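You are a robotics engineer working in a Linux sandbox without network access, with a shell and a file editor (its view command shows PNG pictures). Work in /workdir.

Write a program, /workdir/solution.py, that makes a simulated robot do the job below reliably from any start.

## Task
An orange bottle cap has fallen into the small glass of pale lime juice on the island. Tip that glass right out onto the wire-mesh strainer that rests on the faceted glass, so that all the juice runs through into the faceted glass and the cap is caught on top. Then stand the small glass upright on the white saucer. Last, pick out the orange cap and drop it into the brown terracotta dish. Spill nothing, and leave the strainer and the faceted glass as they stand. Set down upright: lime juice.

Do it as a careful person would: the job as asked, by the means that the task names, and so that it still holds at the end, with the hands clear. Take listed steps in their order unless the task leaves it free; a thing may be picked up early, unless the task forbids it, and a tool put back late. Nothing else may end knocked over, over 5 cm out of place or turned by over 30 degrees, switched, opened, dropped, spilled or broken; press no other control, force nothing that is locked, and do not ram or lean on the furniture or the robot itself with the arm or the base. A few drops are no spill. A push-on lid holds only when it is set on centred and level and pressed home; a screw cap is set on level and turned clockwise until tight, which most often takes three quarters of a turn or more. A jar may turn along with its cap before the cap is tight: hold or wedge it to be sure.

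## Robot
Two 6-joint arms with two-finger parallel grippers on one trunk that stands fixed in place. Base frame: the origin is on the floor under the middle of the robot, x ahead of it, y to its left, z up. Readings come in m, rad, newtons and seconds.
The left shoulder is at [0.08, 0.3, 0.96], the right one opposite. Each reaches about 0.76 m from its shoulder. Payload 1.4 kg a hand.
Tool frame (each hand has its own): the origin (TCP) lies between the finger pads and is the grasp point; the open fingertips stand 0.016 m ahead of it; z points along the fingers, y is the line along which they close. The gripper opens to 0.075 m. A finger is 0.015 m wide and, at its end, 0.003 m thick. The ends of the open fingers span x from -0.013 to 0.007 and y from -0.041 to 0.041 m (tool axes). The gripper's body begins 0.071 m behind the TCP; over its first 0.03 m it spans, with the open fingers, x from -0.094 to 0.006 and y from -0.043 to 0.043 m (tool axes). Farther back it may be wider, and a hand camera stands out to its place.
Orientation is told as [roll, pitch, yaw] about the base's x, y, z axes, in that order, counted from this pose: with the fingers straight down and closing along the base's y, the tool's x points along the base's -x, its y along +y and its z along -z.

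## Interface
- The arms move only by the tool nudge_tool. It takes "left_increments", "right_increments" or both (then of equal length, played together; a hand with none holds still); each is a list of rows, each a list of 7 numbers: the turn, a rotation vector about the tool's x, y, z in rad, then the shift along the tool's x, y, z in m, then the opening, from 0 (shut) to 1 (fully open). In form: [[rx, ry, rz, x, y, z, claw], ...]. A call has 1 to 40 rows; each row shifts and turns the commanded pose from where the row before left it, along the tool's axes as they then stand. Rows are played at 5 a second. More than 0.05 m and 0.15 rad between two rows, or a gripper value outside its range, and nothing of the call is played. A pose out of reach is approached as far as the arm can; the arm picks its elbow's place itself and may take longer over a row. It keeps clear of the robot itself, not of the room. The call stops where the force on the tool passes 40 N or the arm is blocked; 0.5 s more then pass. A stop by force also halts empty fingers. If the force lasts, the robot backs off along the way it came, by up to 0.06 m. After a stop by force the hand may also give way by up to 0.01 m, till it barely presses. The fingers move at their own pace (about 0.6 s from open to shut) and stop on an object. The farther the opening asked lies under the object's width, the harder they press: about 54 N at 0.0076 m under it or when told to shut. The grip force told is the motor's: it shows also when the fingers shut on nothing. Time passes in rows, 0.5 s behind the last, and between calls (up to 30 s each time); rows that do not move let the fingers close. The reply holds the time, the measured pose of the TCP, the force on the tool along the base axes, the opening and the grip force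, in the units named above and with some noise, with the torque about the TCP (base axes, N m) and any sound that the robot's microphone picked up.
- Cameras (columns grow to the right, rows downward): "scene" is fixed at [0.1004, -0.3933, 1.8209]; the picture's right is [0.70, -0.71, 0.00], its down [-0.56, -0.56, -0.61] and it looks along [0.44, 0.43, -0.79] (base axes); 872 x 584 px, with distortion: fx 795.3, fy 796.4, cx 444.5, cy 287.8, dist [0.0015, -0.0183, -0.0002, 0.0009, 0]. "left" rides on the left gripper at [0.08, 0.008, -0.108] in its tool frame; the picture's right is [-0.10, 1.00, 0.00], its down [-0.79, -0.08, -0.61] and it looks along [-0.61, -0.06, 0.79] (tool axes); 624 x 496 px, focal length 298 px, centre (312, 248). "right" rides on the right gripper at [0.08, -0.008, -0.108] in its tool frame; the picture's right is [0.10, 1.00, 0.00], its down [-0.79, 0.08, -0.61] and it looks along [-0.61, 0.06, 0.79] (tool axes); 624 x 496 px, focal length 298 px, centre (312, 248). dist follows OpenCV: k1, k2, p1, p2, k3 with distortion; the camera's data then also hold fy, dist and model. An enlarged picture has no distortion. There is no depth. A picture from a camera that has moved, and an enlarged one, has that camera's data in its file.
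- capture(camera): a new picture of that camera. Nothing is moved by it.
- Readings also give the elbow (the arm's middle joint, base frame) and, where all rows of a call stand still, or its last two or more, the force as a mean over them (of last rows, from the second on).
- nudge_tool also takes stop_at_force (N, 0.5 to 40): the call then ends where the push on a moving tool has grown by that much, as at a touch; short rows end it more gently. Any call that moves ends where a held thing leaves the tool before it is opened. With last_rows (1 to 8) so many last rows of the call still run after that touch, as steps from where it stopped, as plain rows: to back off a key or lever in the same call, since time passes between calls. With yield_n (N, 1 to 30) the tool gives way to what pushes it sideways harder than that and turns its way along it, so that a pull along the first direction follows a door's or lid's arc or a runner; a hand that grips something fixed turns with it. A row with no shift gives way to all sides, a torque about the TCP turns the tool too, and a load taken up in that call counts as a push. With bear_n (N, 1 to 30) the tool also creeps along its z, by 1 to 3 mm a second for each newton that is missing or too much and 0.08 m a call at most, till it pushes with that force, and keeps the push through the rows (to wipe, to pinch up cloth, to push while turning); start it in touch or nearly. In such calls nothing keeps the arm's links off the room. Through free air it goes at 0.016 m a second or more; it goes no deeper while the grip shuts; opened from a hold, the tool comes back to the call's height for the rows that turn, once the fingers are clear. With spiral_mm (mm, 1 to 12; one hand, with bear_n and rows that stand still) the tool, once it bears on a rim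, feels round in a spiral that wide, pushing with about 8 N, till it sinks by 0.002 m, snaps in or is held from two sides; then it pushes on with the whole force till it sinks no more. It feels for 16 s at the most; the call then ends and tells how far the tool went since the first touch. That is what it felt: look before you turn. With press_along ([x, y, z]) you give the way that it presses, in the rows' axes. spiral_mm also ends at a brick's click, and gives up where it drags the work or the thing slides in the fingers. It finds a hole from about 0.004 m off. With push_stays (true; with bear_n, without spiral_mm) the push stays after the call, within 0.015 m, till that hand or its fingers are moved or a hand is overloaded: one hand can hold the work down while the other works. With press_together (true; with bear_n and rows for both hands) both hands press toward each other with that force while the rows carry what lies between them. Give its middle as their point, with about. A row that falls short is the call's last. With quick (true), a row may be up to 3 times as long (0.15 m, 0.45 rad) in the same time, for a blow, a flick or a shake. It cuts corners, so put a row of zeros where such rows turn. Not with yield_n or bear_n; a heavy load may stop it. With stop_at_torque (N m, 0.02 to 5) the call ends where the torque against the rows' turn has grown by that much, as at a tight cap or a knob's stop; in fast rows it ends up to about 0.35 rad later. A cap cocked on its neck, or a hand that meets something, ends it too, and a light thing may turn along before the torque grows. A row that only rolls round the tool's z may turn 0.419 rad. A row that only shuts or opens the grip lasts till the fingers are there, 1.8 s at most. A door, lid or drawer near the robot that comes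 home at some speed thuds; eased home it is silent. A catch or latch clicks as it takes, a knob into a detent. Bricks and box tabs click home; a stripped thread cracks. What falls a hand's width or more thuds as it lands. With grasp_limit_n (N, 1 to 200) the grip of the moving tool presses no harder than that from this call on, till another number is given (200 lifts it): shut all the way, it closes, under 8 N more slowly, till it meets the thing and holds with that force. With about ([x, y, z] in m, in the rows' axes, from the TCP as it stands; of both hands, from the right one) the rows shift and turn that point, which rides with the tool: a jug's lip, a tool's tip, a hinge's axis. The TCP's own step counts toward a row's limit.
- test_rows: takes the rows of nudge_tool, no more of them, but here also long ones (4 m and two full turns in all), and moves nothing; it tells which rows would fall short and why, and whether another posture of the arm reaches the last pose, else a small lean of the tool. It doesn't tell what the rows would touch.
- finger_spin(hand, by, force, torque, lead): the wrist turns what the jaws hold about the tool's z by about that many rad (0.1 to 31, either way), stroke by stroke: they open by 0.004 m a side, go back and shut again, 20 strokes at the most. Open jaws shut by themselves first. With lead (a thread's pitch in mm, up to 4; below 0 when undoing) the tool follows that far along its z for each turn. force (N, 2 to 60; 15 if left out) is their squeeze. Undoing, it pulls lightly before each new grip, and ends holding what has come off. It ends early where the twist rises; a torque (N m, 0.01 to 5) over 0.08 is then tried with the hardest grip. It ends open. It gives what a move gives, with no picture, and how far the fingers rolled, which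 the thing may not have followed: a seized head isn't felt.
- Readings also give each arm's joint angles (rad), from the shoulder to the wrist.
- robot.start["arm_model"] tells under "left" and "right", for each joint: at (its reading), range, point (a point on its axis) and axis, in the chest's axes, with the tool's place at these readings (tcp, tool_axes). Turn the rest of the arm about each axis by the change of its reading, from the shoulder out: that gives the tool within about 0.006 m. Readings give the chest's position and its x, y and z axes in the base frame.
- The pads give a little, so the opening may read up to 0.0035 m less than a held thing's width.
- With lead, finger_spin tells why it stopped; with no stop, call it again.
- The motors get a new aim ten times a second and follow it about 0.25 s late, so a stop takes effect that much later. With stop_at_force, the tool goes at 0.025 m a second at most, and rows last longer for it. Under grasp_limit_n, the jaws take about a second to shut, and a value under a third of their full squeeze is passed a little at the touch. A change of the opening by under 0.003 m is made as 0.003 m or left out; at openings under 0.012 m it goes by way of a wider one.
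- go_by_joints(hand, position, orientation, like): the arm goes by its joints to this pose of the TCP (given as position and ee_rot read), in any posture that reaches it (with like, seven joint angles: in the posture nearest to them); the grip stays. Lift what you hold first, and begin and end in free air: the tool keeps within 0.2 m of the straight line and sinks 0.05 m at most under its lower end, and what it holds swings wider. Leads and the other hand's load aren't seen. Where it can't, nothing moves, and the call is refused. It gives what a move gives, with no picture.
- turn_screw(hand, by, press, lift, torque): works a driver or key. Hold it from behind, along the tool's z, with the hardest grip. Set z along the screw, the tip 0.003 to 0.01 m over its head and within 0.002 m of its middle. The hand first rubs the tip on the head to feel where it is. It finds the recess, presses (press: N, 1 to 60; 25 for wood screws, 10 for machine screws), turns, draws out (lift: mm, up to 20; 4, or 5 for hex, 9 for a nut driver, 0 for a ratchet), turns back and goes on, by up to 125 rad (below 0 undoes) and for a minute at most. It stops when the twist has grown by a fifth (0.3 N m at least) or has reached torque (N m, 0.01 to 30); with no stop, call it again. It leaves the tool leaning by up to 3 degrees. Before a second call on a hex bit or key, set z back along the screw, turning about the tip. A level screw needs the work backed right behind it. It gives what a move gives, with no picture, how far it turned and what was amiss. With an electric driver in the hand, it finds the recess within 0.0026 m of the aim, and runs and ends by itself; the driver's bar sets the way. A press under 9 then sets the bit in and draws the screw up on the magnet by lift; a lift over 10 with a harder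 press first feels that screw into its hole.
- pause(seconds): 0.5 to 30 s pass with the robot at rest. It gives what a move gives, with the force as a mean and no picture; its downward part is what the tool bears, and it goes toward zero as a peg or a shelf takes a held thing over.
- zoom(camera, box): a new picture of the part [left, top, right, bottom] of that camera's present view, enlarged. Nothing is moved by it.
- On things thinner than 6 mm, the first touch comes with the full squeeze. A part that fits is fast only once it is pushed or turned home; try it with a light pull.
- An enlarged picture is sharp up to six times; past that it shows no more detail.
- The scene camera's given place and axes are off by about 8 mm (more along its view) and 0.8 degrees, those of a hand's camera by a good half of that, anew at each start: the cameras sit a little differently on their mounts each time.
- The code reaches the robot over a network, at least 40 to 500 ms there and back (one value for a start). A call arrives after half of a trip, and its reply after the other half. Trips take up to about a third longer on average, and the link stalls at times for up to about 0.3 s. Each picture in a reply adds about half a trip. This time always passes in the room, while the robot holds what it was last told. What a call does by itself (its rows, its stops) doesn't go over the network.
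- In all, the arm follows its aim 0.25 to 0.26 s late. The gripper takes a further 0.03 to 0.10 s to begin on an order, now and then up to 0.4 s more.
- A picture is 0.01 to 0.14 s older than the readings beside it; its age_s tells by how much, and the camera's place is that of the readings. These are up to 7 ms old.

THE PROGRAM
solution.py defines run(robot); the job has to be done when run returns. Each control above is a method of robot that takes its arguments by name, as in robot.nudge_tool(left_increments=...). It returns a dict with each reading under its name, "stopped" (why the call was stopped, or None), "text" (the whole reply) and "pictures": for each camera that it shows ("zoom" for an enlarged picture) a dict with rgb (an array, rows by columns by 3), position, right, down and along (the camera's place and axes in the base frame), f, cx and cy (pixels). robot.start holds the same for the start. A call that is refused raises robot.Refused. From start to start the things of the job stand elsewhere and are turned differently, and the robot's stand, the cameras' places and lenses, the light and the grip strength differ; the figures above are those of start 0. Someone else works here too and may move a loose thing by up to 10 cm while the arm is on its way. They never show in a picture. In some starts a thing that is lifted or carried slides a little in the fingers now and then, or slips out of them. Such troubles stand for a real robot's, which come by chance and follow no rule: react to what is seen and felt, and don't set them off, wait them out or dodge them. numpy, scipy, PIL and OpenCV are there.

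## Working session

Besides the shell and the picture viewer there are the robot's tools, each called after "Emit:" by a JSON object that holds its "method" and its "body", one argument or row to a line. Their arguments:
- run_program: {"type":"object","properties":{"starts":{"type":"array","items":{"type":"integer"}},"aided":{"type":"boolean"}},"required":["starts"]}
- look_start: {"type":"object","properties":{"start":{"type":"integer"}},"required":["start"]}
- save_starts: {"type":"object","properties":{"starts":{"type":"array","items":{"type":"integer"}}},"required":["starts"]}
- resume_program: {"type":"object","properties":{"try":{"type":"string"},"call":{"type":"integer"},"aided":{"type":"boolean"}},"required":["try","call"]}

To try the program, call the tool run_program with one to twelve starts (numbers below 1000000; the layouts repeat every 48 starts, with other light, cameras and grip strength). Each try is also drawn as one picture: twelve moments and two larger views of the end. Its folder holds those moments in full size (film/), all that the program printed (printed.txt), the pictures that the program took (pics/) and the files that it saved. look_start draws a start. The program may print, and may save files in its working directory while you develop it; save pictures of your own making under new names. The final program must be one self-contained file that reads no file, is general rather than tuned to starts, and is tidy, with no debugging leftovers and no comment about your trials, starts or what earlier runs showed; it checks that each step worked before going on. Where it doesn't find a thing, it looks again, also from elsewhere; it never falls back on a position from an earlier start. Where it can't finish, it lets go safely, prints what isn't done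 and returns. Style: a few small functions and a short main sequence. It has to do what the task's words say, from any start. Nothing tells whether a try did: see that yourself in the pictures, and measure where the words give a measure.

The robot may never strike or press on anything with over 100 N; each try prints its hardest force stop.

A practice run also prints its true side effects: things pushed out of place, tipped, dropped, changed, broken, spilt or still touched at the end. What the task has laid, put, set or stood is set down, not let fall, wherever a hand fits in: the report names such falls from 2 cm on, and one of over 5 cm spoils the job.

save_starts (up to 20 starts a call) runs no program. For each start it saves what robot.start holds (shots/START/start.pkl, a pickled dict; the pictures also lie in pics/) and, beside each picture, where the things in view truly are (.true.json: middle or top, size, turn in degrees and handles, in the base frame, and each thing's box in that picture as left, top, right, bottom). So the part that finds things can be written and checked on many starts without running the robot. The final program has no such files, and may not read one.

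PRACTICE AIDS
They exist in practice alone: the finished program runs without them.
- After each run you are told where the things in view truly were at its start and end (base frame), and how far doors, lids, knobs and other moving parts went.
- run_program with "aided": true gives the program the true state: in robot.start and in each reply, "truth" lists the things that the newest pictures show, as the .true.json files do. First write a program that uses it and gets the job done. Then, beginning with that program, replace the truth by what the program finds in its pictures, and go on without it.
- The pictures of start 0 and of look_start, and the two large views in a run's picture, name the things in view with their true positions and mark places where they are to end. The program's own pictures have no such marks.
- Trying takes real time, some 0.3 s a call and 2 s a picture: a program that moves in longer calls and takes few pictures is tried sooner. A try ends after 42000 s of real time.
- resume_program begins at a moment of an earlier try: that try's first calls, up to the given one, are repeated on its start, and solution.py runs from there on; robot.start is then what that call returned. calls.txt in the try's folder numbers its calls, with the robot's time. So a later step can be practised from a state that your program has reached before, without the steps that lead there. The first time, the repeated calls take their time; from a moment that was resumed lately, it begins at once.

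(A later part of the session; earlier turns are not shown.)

View /workdir/dev/m0.jpg

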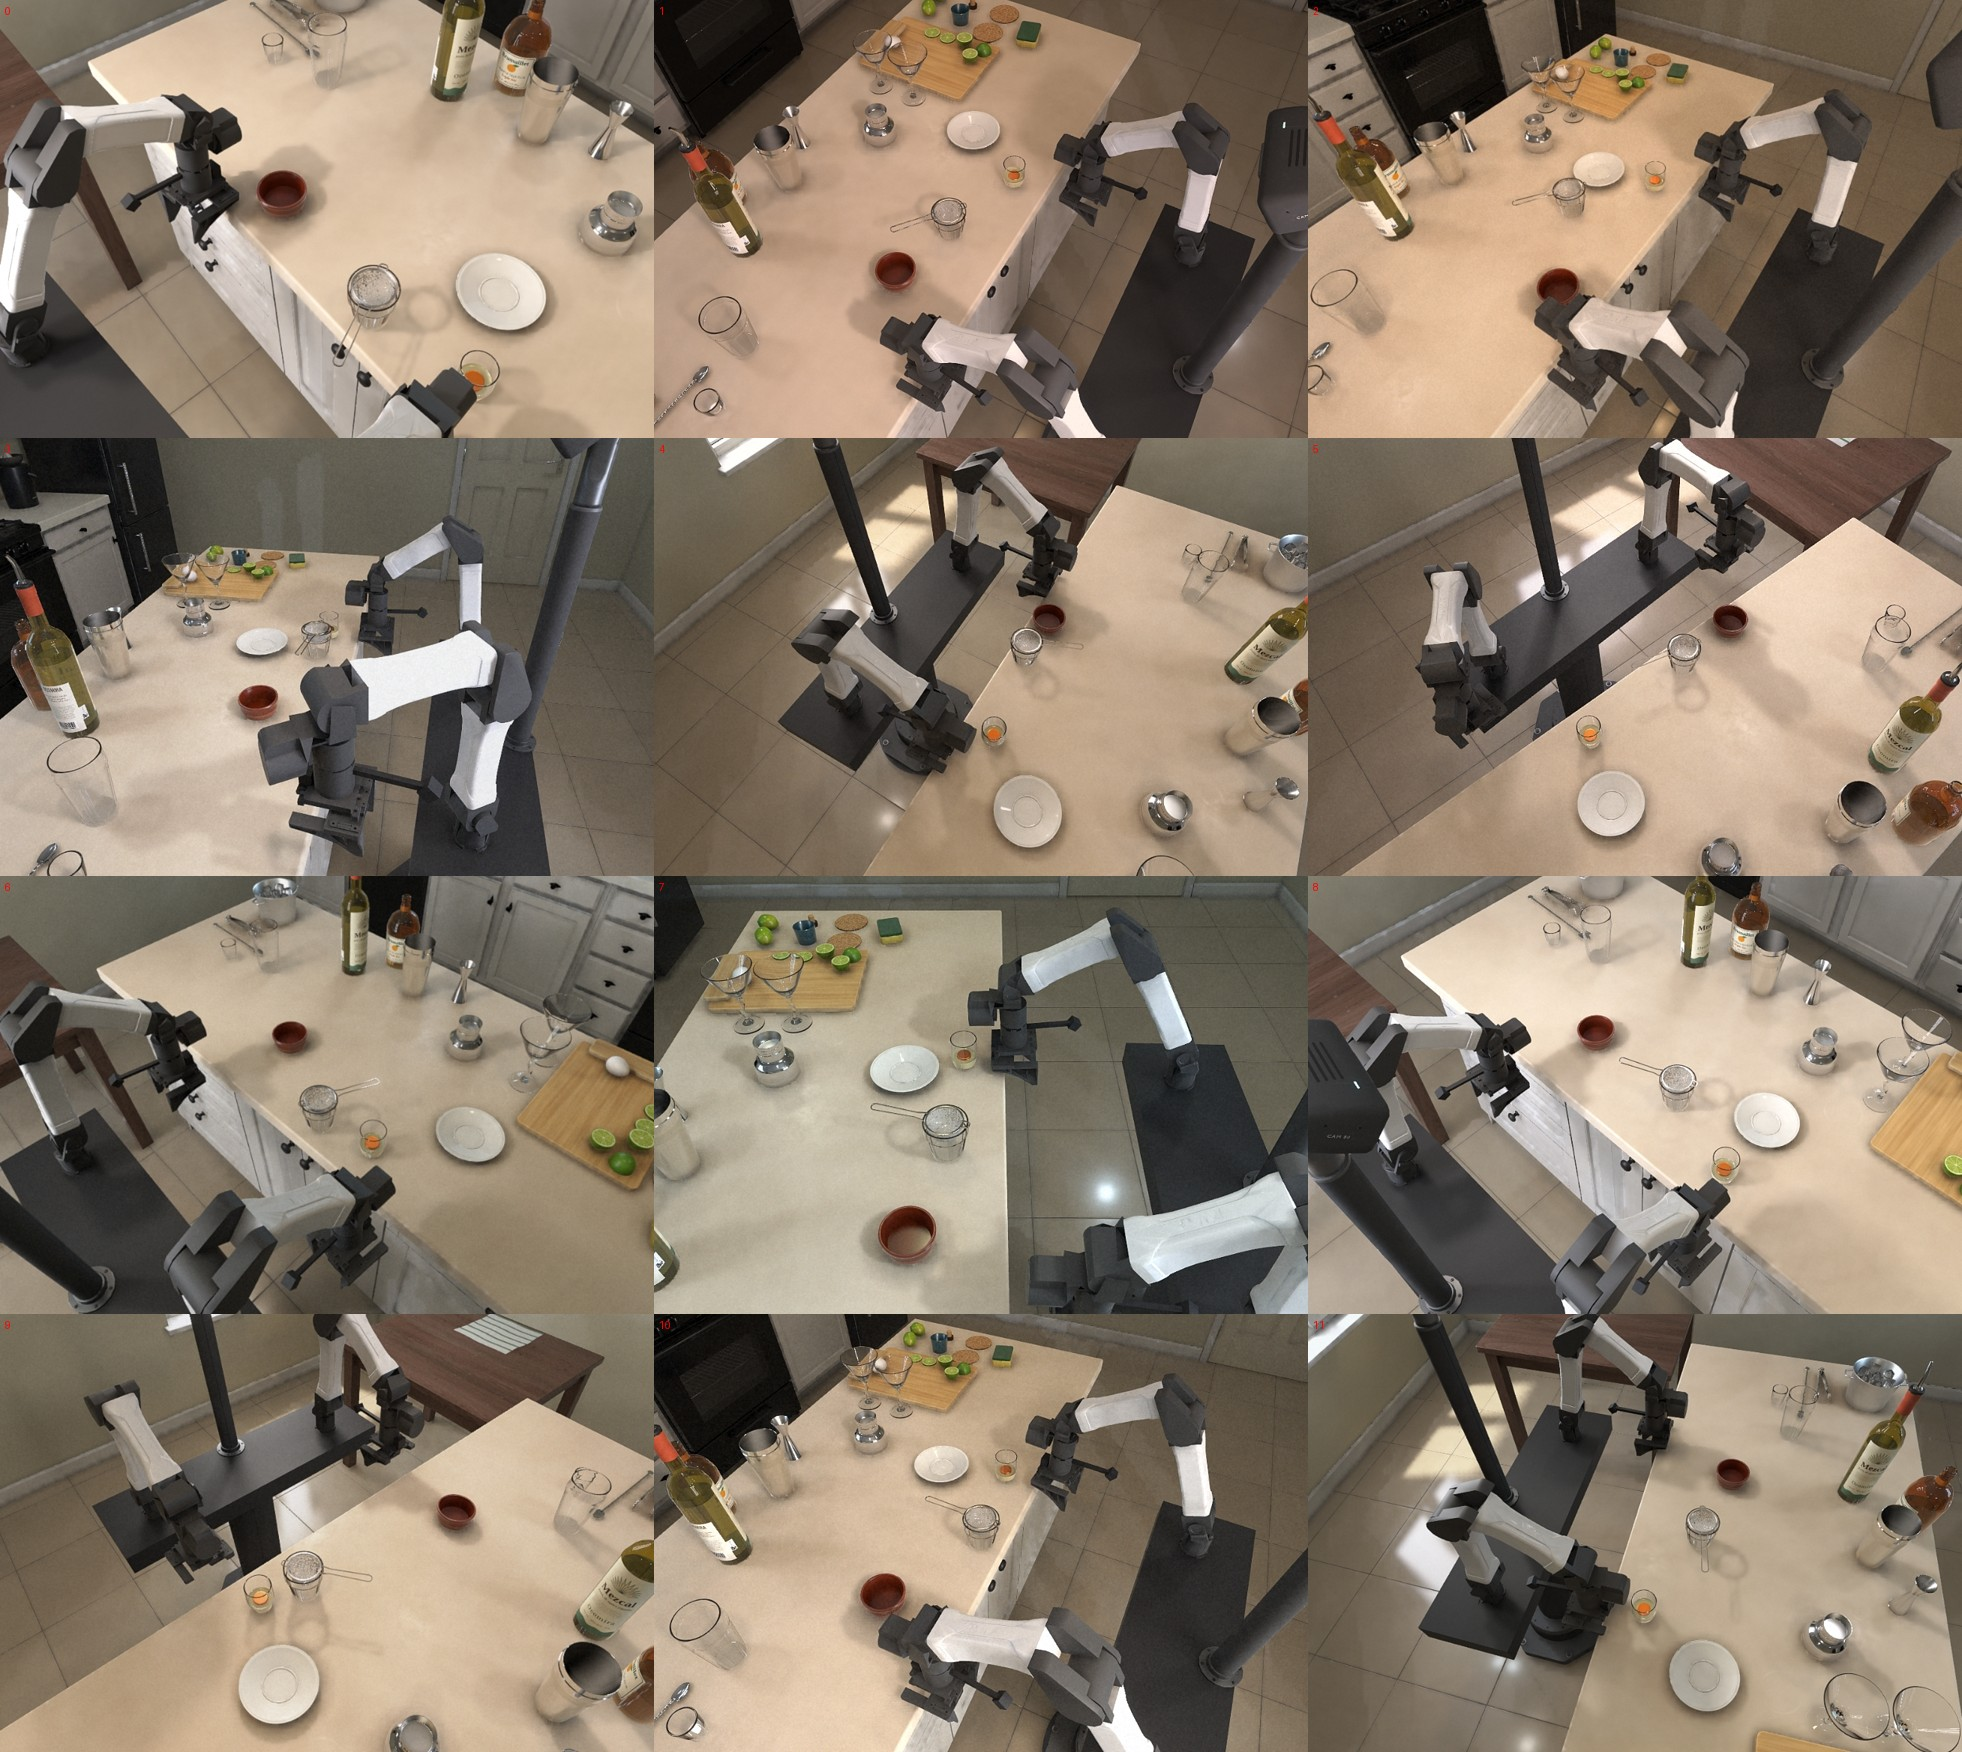

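View /workdir/dev/m1.jpg

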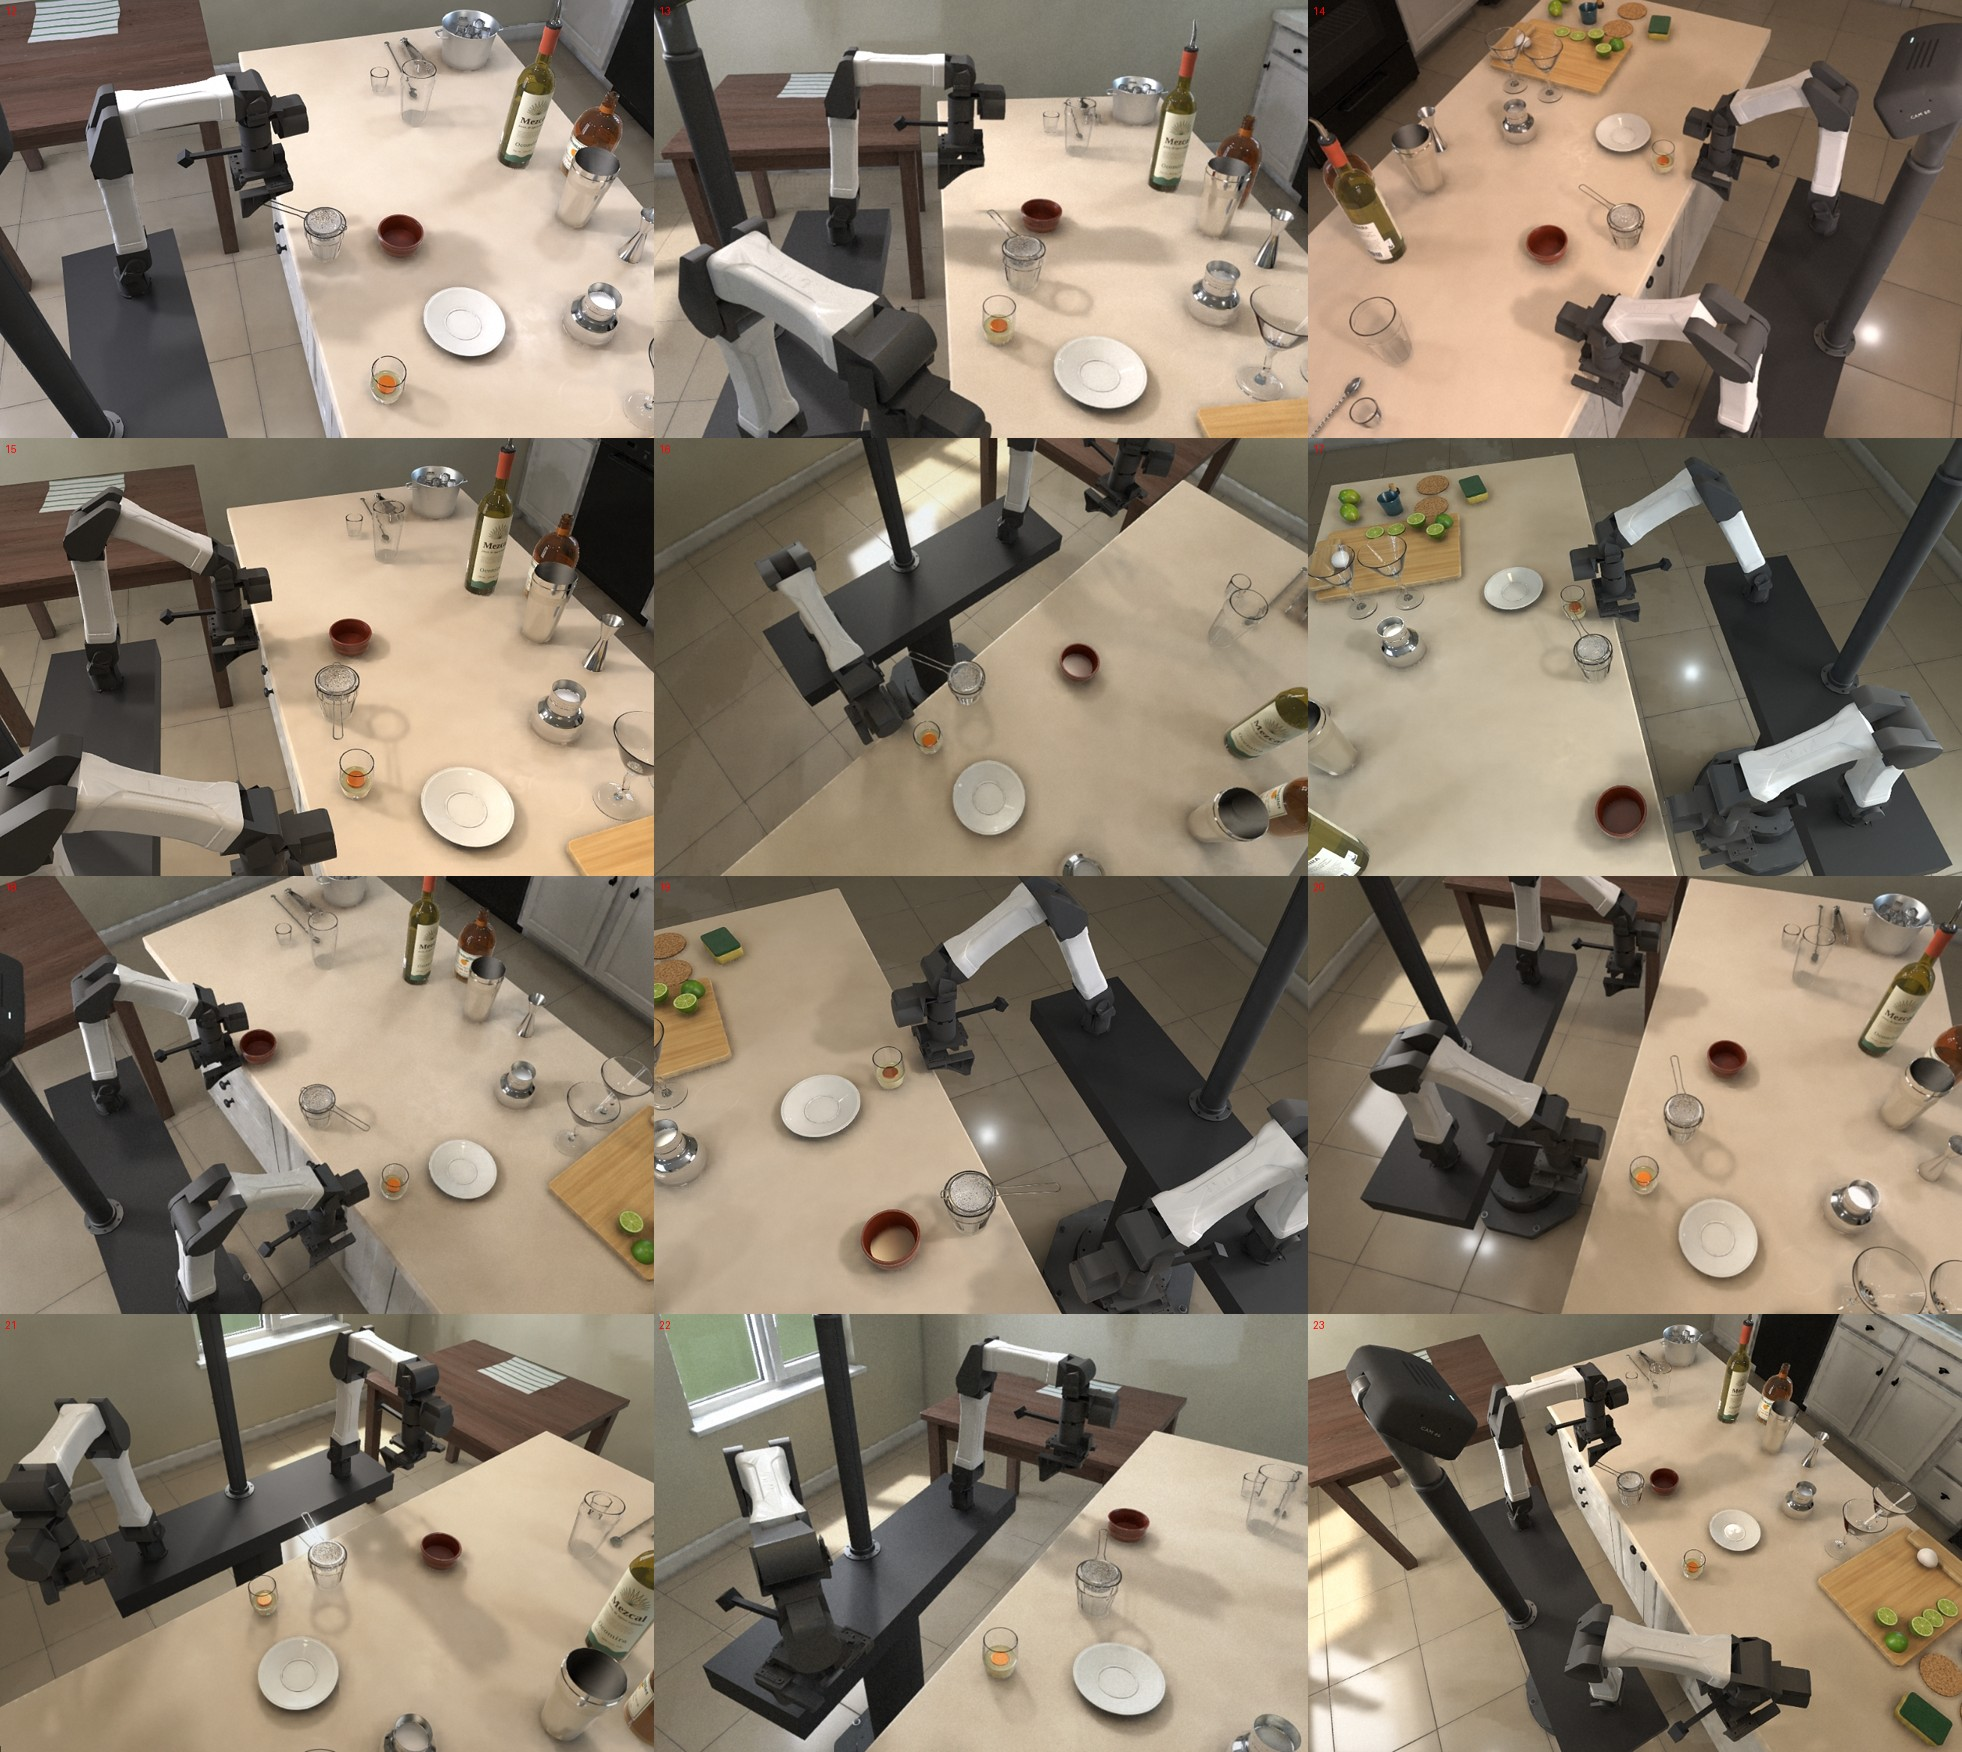

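View /workdir/dev/m3.jpg

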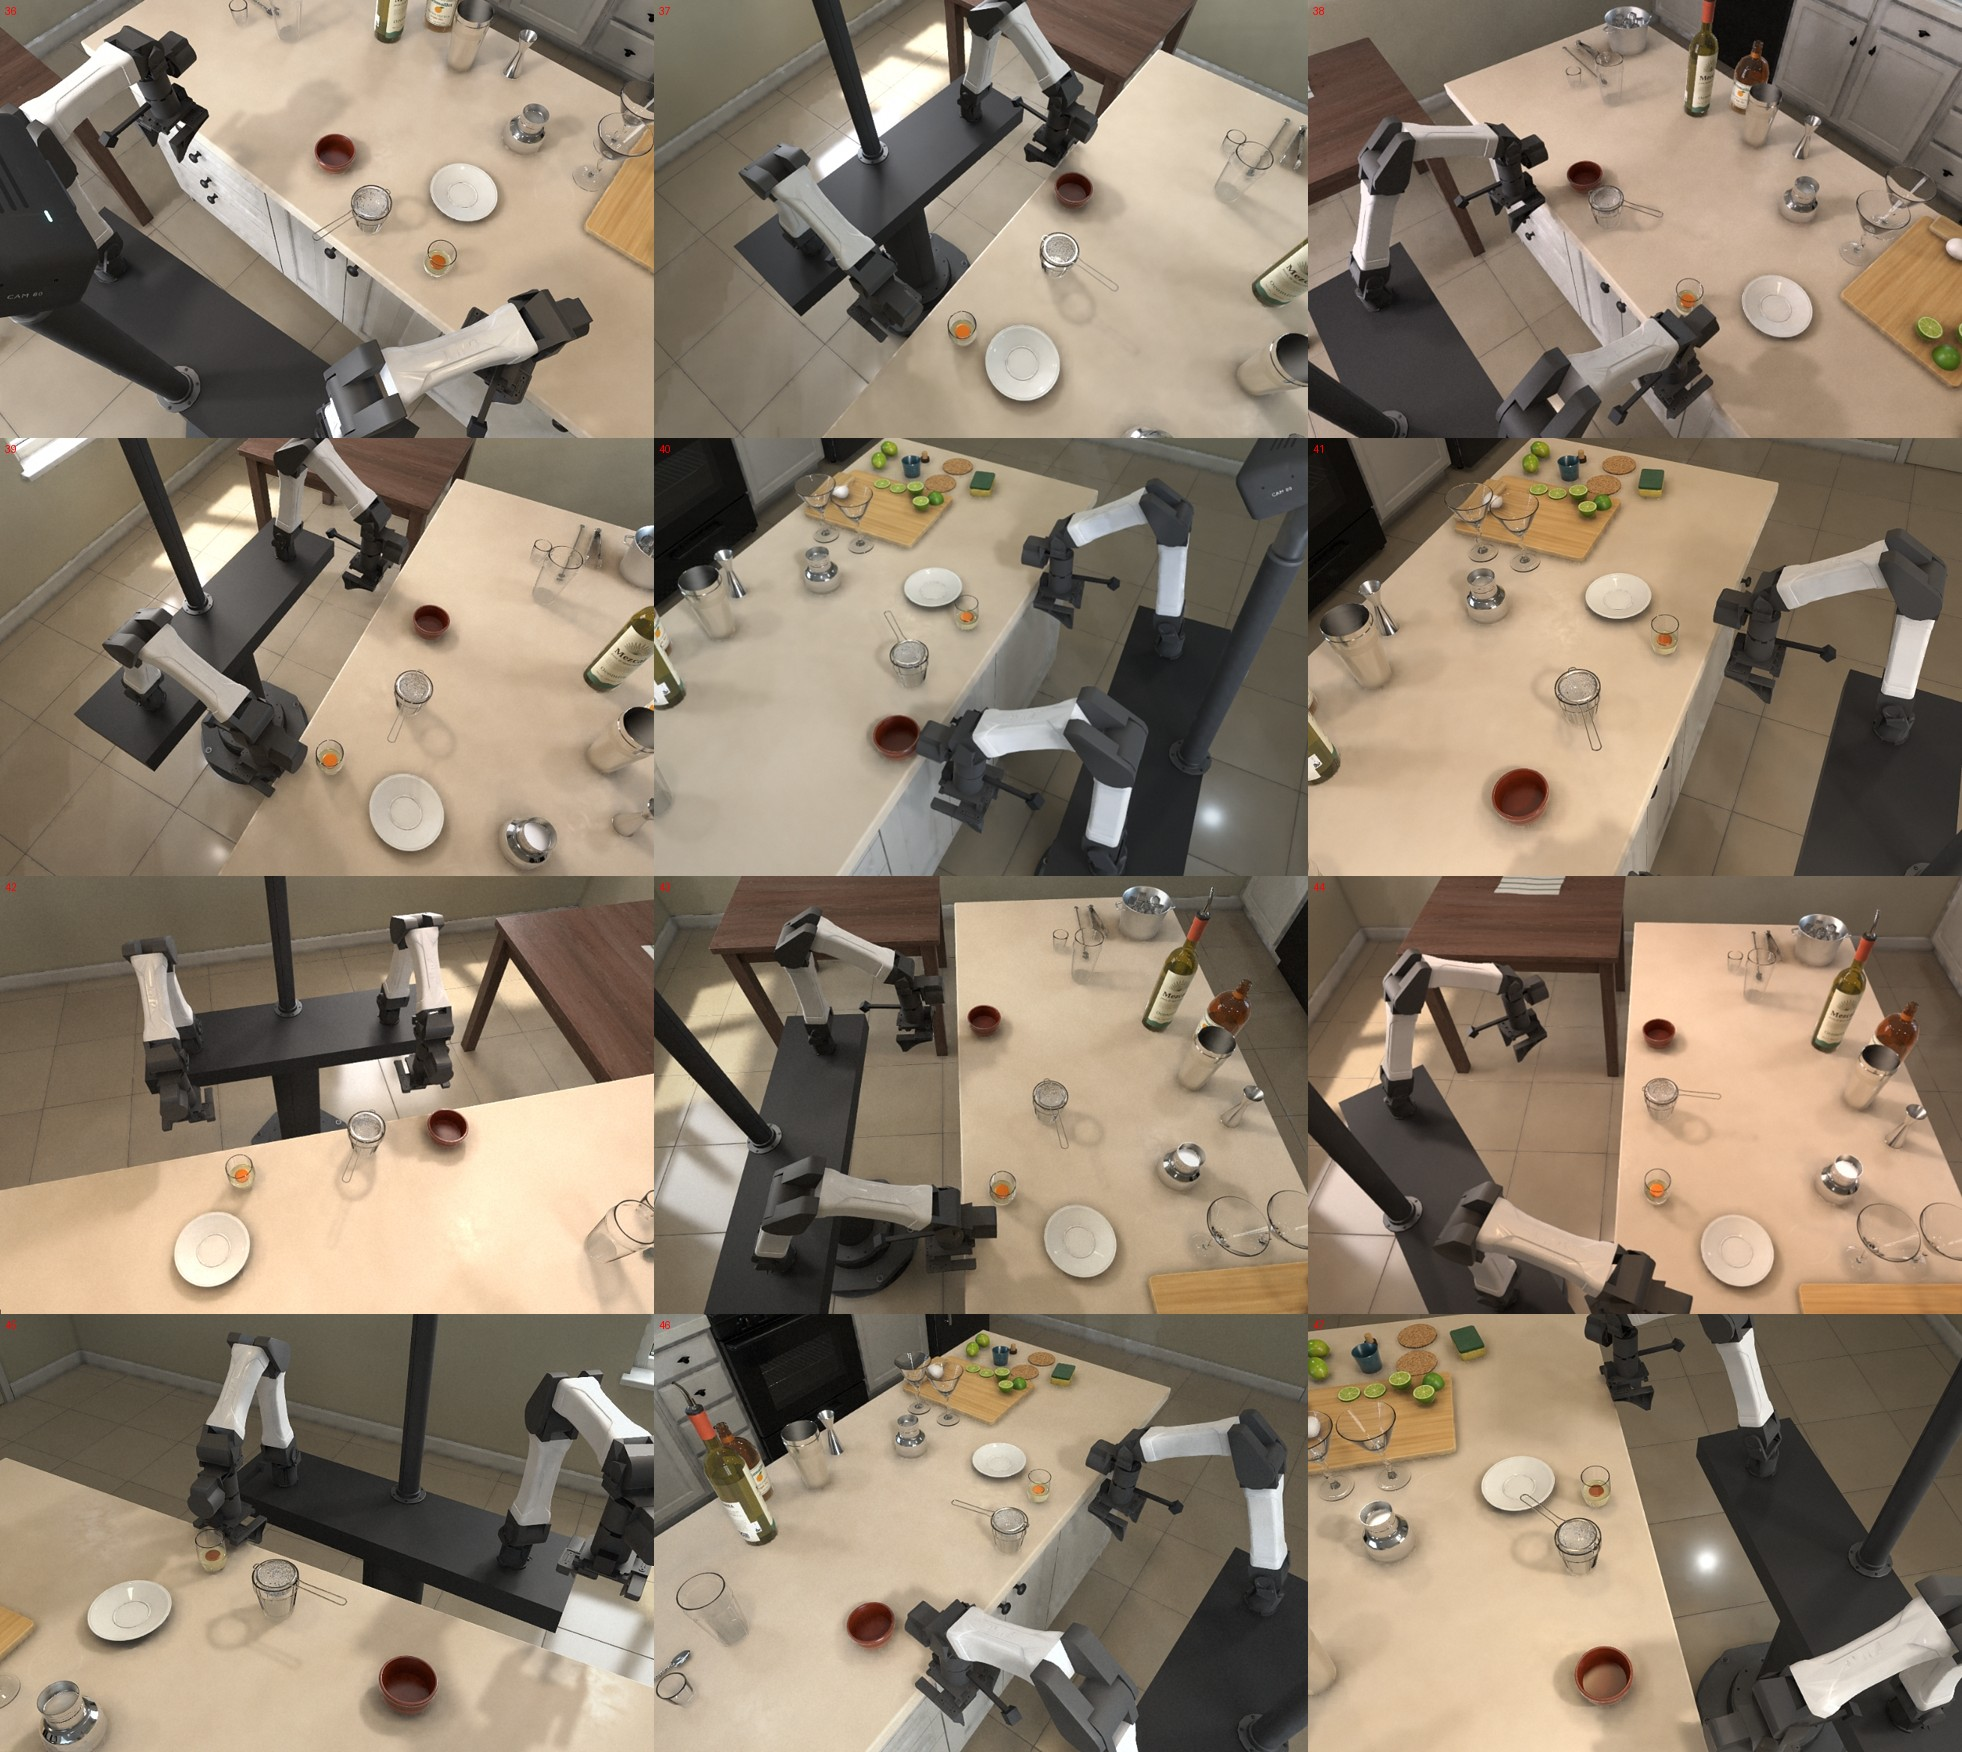

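```bash
cd /workdir; python3 -c "
import pickle, json, numpy as np
for s in range(48):
    d=pickle.load(open(f'shots/{s}/start.pkl','rb'))
    c=d['pictures']['scene']
    print(s, c['position'].round(2), c['f'], d['right_position'], d['left_position'], d['chest position'][2], d['pictures']['right']['f'], d['pictures']['left']['f'], 'dist' in d['pictures']['right'])
"
```

```text
0 [ 0.1  -0.39  1.82] 795.3 [0.3059, -0.3, 0.8844] [0.399, 0.3012, 0.8886] 0.9599 297.8 297.8 False
1 [0.11 0.63 2.12] 785.3 [0.3057, -0.3005, 0.8843] [0.3969, 0.2992, 0.885] 0.96 297.8 297.8 False
2 [0.08 0.51 1.74] 548.5 [0.306, -0.2999, 0.8841] [0.3061, 0.3026, 0.8847] 0.9599 297.8 297.8 False
3 [0.18 0.86 1.6 ] 588.5 [0.3067, -0.2998, 0.8846] [0.2366, 0.4629, 1.0347] 0.9602 297.8 297.8 False
4 [ 0.61 -0.55  1.86] 534.3 [0.306, -0.2978, 0.8843] [0.3057, 0.3021, 0.8848] 0.9601 297.8 297.8 False
5 [ 0.96 -0.6   2.15] 742.6 [0.2374, -0.4621, 1.0346] [0.3054, 0.3002, 1.0325] 0.96 297.8 297.8 False
6 [ 0.1  -0.54  1.77] 605.8 [0.3057, -0.3002, 0.8844] [0.3058, 0.3007, 0.8853] 0.9601 297.8 297.8 False
7 [0.46 0.63 1.76] 732.0 [0.3981, -0.3029, 0.8846] [0.3022, 0.3031, 0.8919] 0.9602 297.8 297.8 False
8 [-0.05 -0.56  2.1 ] 795.3 [0.3059, -0.298, 0.8844] [0.306, 0.2997, 0.8849] 0.9603 297.8 297.8 False
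9 [ 1.02 -0.45  1.75] 584.0 [0.304, -0.2995, 0.8842] [0.3021, 0.3, 0.8868] 0.9598 297.8 297.8 False
10 [0.24 0.55 1.75] 597.2 [0.3964, -0.3007, 0.8844] [0.3977, 0.3033, 0.8852] 0.9603 297.8 297.8 False
11 [ 0.55 -0.66  1.85] 560.5 [0.3018, -0.2997, 0.8844] [0.3061, 0.2984, 0.8843] 0.9599 297.8 297.8 False
12 [ 0.18 -0.53  1.87] 795.3 [0.2415, -0.4669, 1.034] [0.3056, 0.3002, 1.0316] 0.96 297.8 297.8 False
13 [ 0.35 -0.82  1.65] 740.4 [0.2363, -0.4629, 1.0345] [0.3068, 0.2979, 1.0326] 0.9599 297.8 297.8 False
14 [0.05 0.74 2.03] 795.3 [0.3056, -0.3003, 0.8843] [0.3053, 0.2998, 0.8848] 0.9598 297.8 297.8 False
15 [ 0.36 -0.66  1.7 ] 717.2 [0.3058, -0.2994, 0.8847] [0.3064, 0.3028, 0.8852] 0.9601 297.8 297.8 False
16 [ 0.78 -0.33  1.89] 600.3 [0.3058, -0.301, 0.8844] [0.2371, 0.4631, 1.0343] 0.9599 297.8 297.8 False
17 [0.53 0.54 1.84] 652.9 [0.3985, -0.2993, 0.8856] [0.3065, 0.3022, 0.8865] 0.96 297.8 297.8 False
18 [ 0.13 -0.77  2.13] 795.3 [0.308, -0.3, 0.8847] [0.3003, 0.2463, 0.8852] 0.9602 297.8 297.8 False
19 [0.69 0.52 1.85] 795.3 [0.3959, -0.301, 0.8843] [0.3072, 0.2987, 0.885] 0.9601 297.8 297.8 False
20 [ 0.58 -0.7   1.83] 630.9 [0.3055, -0.2993, 0.8845] [0.3058, 0.3004, 0.8852] 0.9601 297.8 297.8 False
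21 [ 1.01 -0.41  1.7 ] 612.1 [0.2363, -0.4629, 1.0347] [0.3059, 0.3022, 1.0331] 0.9599 297.8 297.8 False
22 [ 0.71 -0.79  1.64] 718.3 [0.2368, -0.4635, 1.0345] [0.3058, 0.2995, 1.0331] 0.96 297.8 297.8 False
23 [ 0.04 -0.51  1.84] 495.6 [0.2348, -0.4604, 1.0348] [0.3128, 0.3003, 1.0341] 0.96 297.8 297.8 False
24 [ 0.71 -0.49  1.86] 638.7 [0.3066, -0.3021, 0.8844] [0.3062, 0.302, 0.8849] 0.96 297.8 297.8 False
25 [ 0.16 -0.73  2.08] 795.3 [0.3086, -0.3002, 0.8851] [0.3974, 0.3007, 0.8856] 0.96 297.8 297.8 False
26 [0.25 0.69 1.71] 664.8 [0.3971, -0.3029, 0.8846] [0.3963, 0.3007, 0.8853] 0.9598 297.8 297.8 False
27 [0.08 0.46 1.77] 795.3 [0.3063, -0.3027, 0.8843] [0.2988, 0.244, 0.8853] 0.96 297.8 297.8 False
28 [0.07 0.57 1.67] 539.9 [0.3972, -0.3003, 0.8841] [0.3046, 0.3012, 0.8845] 0.9602 297.8 297.8 False
29 [ 0.14 -0.45  1.8 ] 562.7 [0.3067, -0.3004, 0.8843] [0.3974, 0.3036, 0.8859] 0.96 297.8 297.8 False
30 [ 1.01 -0.66  2.02] 734.5 [0.3081, -0.3005, 0.8848] [0.2951, 0.377, 0.8854] 0.9602 297.8 297.8 False
31 [ 0.92 -0.28  1.86] 593.9 [0.3057, -0.3008, 0.8843] [0.3078, 0.2977, 0.8853] 0.9601 297.8 297.8 False
32 [ 1.08 -0.1   1.8 ] 640.6 [0.3065, -0.3008, 0.8843] [0.3048, 0.3, 0.8853] 0.96 297.8 297.8 False
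33 [ 0.95 -0.62  1.64] 597.7 [0.3038, -0.2997, 0.8843] [0.3937, 0.3005, 0.8913] 0.9599 297.8 297.8 False
34 [ 0.95 -0.59  1.58] 621.1 [0.3068, -0.3003, 0.8844] [0.3058, 0.2977, 0.885] 0.9599 297.8 297.8 False
35 [-0.05 -0.42  1.87] 795.3 [0.2359, -0.4584, 1.0346] [0.3052, 0.3003, 1.0332] 0.9599 297.8 297.8 False
36 [-0.01 -0.34  1.89] 655.4 [0.2375, -0.4636, 1.0347] [0.306, 0.3005, 1.0319] 0.9601 297.8 297.8 False
37 [ 0.74 -0.42  1.85] 597.9 [0.3084, -0.3001, 0.8848] [0.3072, 0.3021, 0.8841] 0.9599 297.8 297.8 False
38 [ 0.17 -0.5   1.8 ] 608.0 [0.3938, -0.3001, 0.885] [0.399, 0.2973, 0.8865] 0.9599 297.8 297.8 False
39 [ 0.72 -0.51  1.83] 573.1 [0.3933, -0.3025, 0.8845] [0.3071, 0.3013, 0.8856] 0.96 297.8 297.8 False
40 [0.1  0.82 1.96] 795.3 [0.3077, -0.3025, 0.8844] [0.3029, 0.2994, 0.8872] 0.9601 297.8 297.8 False
41 [0.26 0.51 1.83] 777.6 [0.3063, -0.2993, 0.8847] [0.3063, 0.298, 0.8849] 0.96 297.8 297.8 False
42 [ 1.03 -0.08  1.87] 614.6 [0.3046, -0.2976, 0.8842] [0.3068, 0.2996, 0.8843] 0.9599 297.8 297.8 False
43 [ 0.51 -0.55  1.88] 593.7 [0.3978, -0.2991, 0.884] [0.303, 0.2991, 0.8916] 0.9601 297.8 297.8 False
44 [ 0.11 -0.71  1.89] 632.3 [0.1806, -0.5245, 0.9798] [0.3958, 0.2998, 0.8853] 0.9598 297.8 297.8 False
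45 [1.07 0.43 1.74] 783.1 [0.2998, -0.2459, 0.8841] [0.236, 0.4622, 1.0341] 0.96 297.8 297.8 False
46 [0.15 0.55 1.76] 622.7 [0.3967, -0.2973, 0.8844] [0.3965, 0.2996, 0.8853] 0.96 297.8 297.8 False
47 [0.6  0.49 1.86] 795.3 [0.2506, -0.59, 0.8871] [0.3055, 0.2999, 0.885] 0.96 297.8 297.8 False
```

```bash
cd /workdir; cat > dev/lib0.py <<'E'
import numpy as np, pickle, cv2
from scipy.spatial.transform import Rotation as Rot
np.set_printoptions(precision=4, suppress=True, linewidth=160)
DOWN = np.diag([-1.0, 1.0, -1.0])
def ori(rpy): return Rot.from_euler('xyz', rpy).as_matrix() @ DOWN
def rpy(R): return Rot.from_matrix(R @ DOWN.T).as_euler('xyz')
def rv(v): return Rot.from_rotvec(v).as_matrix()
def logr(R): return Rot.from_matrix(R).as_rotvec()
def aim(pitch, yaw, roll=0):
    "degrees: pitch below horizontal"
    return rv([0,0,np.radians(yaw)]) @ rv([0,np.radians(pitch-90),0]) @ DOWN @ rv([0,0,np.radians(roll)])
LOG=[]
def keep(tag, r):
    LOG.append((tag, r)); return r
def dump():
    pickle.dump(LOG, open('log.pkl','wb'))
class Arm:
    def __init__(s, robot, side):
        s.robot, s.side = robot, side
        s.read(robot.start); s.cp, s.cR = s.p.copy(), s.R.copy(); s.claw=1.0
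    def read(s, r):
        s.last=r
        s.p=np.array(r[s.side+'_position']); s.R=ori(r[s.side+'_ee_rot']); s.q=np.array(r[s.side+'_joint angles'])
        s.f=np.array(r[s.side+'_force']); s.w=r[s.side+'_width']
    def rows(s, poses, step=0.03, turn=0.1):
        out=[]; p,R=s.cp,s.cR
        for P,Q in poses:
            P=np.array(P,float)
            w=logr(R.T@Q); n=max(1,int(np.ceil(max(np.linalg.norm(P-p)/step, np.linalg.norm(w)/turn))))
            d=(P-p)/n
            for i in range(n):
                out.append([*(w/n), *(R.T@d), s.claw]); R=R@rv(w/n); p=p+d
        return [[float(x) for x in r] for r in out],p,R
    def path(s, poses, step=0.03, turn=0.1, hold=0, **kw):
        rows,p,R=s.rows(poses,step,turn)
        rows+= [[0,0,0,0,0,0,s.claw]]*hold
        for i in range(0,len(rows),40):
            r=s.robot.nudge_tool(**{s.side+'_increments':rows[i:i+40]}, **kw)
            s.read(r)
            if r['stopped']: print('STOP', r['stopped']); break
        s.cp,s.cR=p,R
        print(s.side,'t',r['t'],'cmd',p,'err',(s.p-p)*1000,np.degrees(logr(s.R@R.T)).round(2),'q',s.q,'f',s.f,'w',s.w)
        return r
    def go(s,p,R=None,**kw): return s.path([(p,s.cR if R is None else R)],**kw)
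def project(c,P):
    P=np.asarray(P,float)-c['position']
    x=P@c['right']/(P@c['along']); y=P@c['down']/(P@c['along'])
    if 'dist' in c:
        k1,k2,p1,p2,k3=c['dist']; r2=x*x+y*y; k=1+k1*r2+k2*r2**2+k3*r2**3
        x,y=x*k+2*p1*x*y+p2*(r2+2*x*x), y*k+p1*(r2+2*y*y)+2*p2*x*y
    return np.stack([c['cx']+c['f']*x, c['cy']+c.get('fy',c['f'])*y],-1)
def zoom_at(robot, P, half, cam='scene', c=None):
    c=c or robot.start['pictures']['scene']
    u,v=project(c,P); h=half*c['f']/((np.asarray(P)-c['position'])@c['along'])
    H,W=c['rgb'].shape[:2]; w=h*W/H
    return robot.zoom(camera=cam, box=[int(max(0,u-w)),int(max(0,v-h)),int(min(W,u+w)),int(min(H,v+h))])
def truth(r):
    t=r.get('truth')
    if isinstance(t,dict): t=t.get('things',t)
    return {x['name']:x for x in t or []}
E
cat > dev/e1.py <<'E'
def run(robot):
    print(robot.start['truth'])
    T=truth(robot.start); keep('start',robot.start)
    a=Arm(robot,'right')
    r=a.go(a.p+[-0.03,0,0]); print(r['text']); print(r.keys(), r['pictures'].keys())
    a.go(a.cp+[0,0,0.25])
    a.go(a.cp,hold=3)
    a.go(a.cp,hold=3)
    a.go(a.cp+[0,0,0.001],hold=3)
    for n,h in [('faceted glass',0.1),('lime juice glass',0.07),('saucer',0.1)]:
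        r=keep(n,zoom_at(robot,T[n]['centre'],h)); print({k:(v if k!='rgb' else v.shape) for k,v in r['pictures']['zoom'].items()})
    print(r['text'])
    P=np.array([0.5,-0.1,1.2])
    for i,(pi,ya,ro) in enumerate([(0,0,-37),(0,0,53),(0,0,-115),(0,0,37),(0,0,-53),(30,0,0),(60,0,0),(90,0,0)]):
        r=keep('pose',a.go(P,aim(pi,ya,ro),hold=2))
        keep('zoom',zoom_at(robot,a.p-a.R[:,2]*0.1,0.15))
        keep('hand',robot.capture(camera='right'))
    dump()
E
cat dev/lib0.py dev/e1.py > solution.py
```

```text
(no output)
```

Emit:
{"method": "run_program", "body": {
  "starts": [7],
  "aided": true
}}

```text
start 7: the program ran to its end; ended at 42 s after 32 calls; force stops 0; side effects: none; picture: runs/004_start7/film.png
truly, at the start (base frame, m): lime juice glass middle [0.556, -0.275, 0.957], turned -88.0 degrees; faceted glass middle [0.571, -0.023, 0.966], turned -132.0 degrees; salt saucer top [0.683, -0.237, 0.927], turned 99.0 degrees; terracotta dish middle [0.618, 0.17, 0.941], turned -73.0 degrees; saucer middle [0.683, -0.237, 0.931], turned 99.0 degrees; tea strainer middle [0.618, -0.034, 1.012], turned 168.0 degrees; right middle island unit door middle [0.523, -0.22, 0.513], turned to 0.0 degrees (shut 0.0, open 108.0)
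truly, at the end (base frame, m): lime juice glass middle [0.556, -0.275, 0.957], turned -88.0 degrees; faceted glass middle [0.571, -0.023, 0.966], turned -132.0 degrees; salt saucer top [0.683, -0.237, 0.927], turned 99.0 degrees; terracotta dish middle [0.618, 0.17, 0.941], turned -73.0 degrees; tea strainer middle [0.618, -0.034, 1.012], turned 168.0 degrees; saucer middle [0.683, -0.237, 0.931], turned 99.0 degrees
truly, parts that move: right middle island unit door turns from 0 (shut) to 108 (open) degrees: 0 at the start, 0 to 0 on the way, 0 at the end
  0.321  0.     1.281  1.506  1.576 -0.005] f [-5.3 -0.3 -3. ] w 0.0751
right t 5.6 cmd [ 0.3681 -0.3029  1.1346] err [   6.3   -0.7 -113.3] [-0.   -1.6  -0.11] q [-0.007  0.321  0.     1.281  1.506  1.576 -0.005] f [-5.1  0.4 -2.6] w 0.0751
right t 7.0 cmd [ 0.3681 -0.3029  1.1356] err [   6.2   -0.5 -114.3] [-0.   -1.6  -0.11] q [-0.007  0.321  0.     1.279  1.506  1.576 -0.005] f [-3.   0.2 -2.1] w 0.0751
{'position': array([0.4564, 0.6321, 1.7612]), 'right': array([-0.9992, -0.0389,  0.    ]), 'down': array([-0.0276,  0.7084, -0.7053]), 'along': array([ 0.0274, -0.7047, -0.7089]), 'f': 2995.0, 'cx': 698.0, 'cy': 20.9, 'age_s': 0.075, 'rgb': (583, 872, 3)}
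{'position': array([0.4564, 0.6321, 1.7612]), 'right': array([-0.9992, -0.0389,  0.    ]), 'down': array([-0.0276,  0.7084, -0.7053]), 'along': array([ 0.0274, -0.7047, -0.7089]), 'f': 5064.4, 'cx': 709.4, 'cy': 621.8, 'age_s': 0.092, 'rgb': (583, 872, 3)}
{'position': array([0.4564, 0.6321, 1.7612]), 'right': array([-0.9992, -0.0389,  0.    ]), 'down': array([-0.0276,  0.7084, -0.7053]), 'along': array([ 0.0274, -0.7047, -0.7089]), 'f': 3522.6, 'cx': 999.3, 'cy': 398.7, 'age_s': 0.108, 'rgb': (583, 872, 3)}
4.81 times; it has an f, cx and cy of its own
right t 11.9 cmd [ 0.5 -0.1  1.2] err [  -0.8   -2.2 -107.4] [ 0.69 -0.48 -0.24] q [ 0.688  0.099  0.     2.105 -0.644  2.262 -0.639] f [ 0.1 -0.9  2.5] w 0.0751
right t 16.4 cmd [ 0.5 -0.1  1.2] err [   0.6    1.3 -117. ] [-0.7   0.22 -0.18] q [ 0.548  0.005  0.     2.269 -0.698  2.122  0.915] f [1.6 1.4 0.3] w 0.0751
right t 23.7 cmd [ 0.5 -0.1  1.2] err [  -0.3    1.3 -108.9] [ 0.82 -0.53  0.03] q [ 0.723  0.246  0.     2.178 -0.866  2.292 -2.002] f [0.4 2.  1.6] w 0.0751
right t 30.5 cmd [ 0.5 -0.1  1.2] err [   0.9    1.4 -118.8] [-1.03  0.47 -0.36] q [ 0.571  0.012  0.     2.229 -0.66   2.147  0.634] f [ 1.8  1.4 -0.1] w 0.0751
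right t 35.0 cmd [ 0.5 -0.1  1.2] err [  -1.2   -1.3 -113.4] [ 0.18 -0.05 -0.03] q [ 0.709  0.141  0.     2.114 -0.688  2.281 -0.923] f [-2.  -2.7 -0.2] w 0.0751
right t 38.5 cmd [ 0.5 -0.1  1.2] err [  -1.9    0.4 -112.5] [-0.37 -0.51 -0.13] q [0.569 0.159 0.    1.539 0.466 2.065 0.302] f [-3.8 -2.6 -1.8] w 0.0751
right t 41.0 cmd [ 0.5 -0.1  1.2] err [   9.4    2.9 -111. ] [ 0.67 -5.81  0.26] q [0.478 0.759 0.    0.363 1.445 1.833 0.398] f [-4.2 -1.9 -3.4] w 0.0751
right t 42.1 cmd [ 0.5 -0.1  1.2] err [  12.4    5.7 -106.5] [  2.07 -36.69  -0.45] q [0.475 0.773 0.    0.325 1.445 1.819 0.405] f [-2.4 -1.3 -2.6] w 0.0751
```

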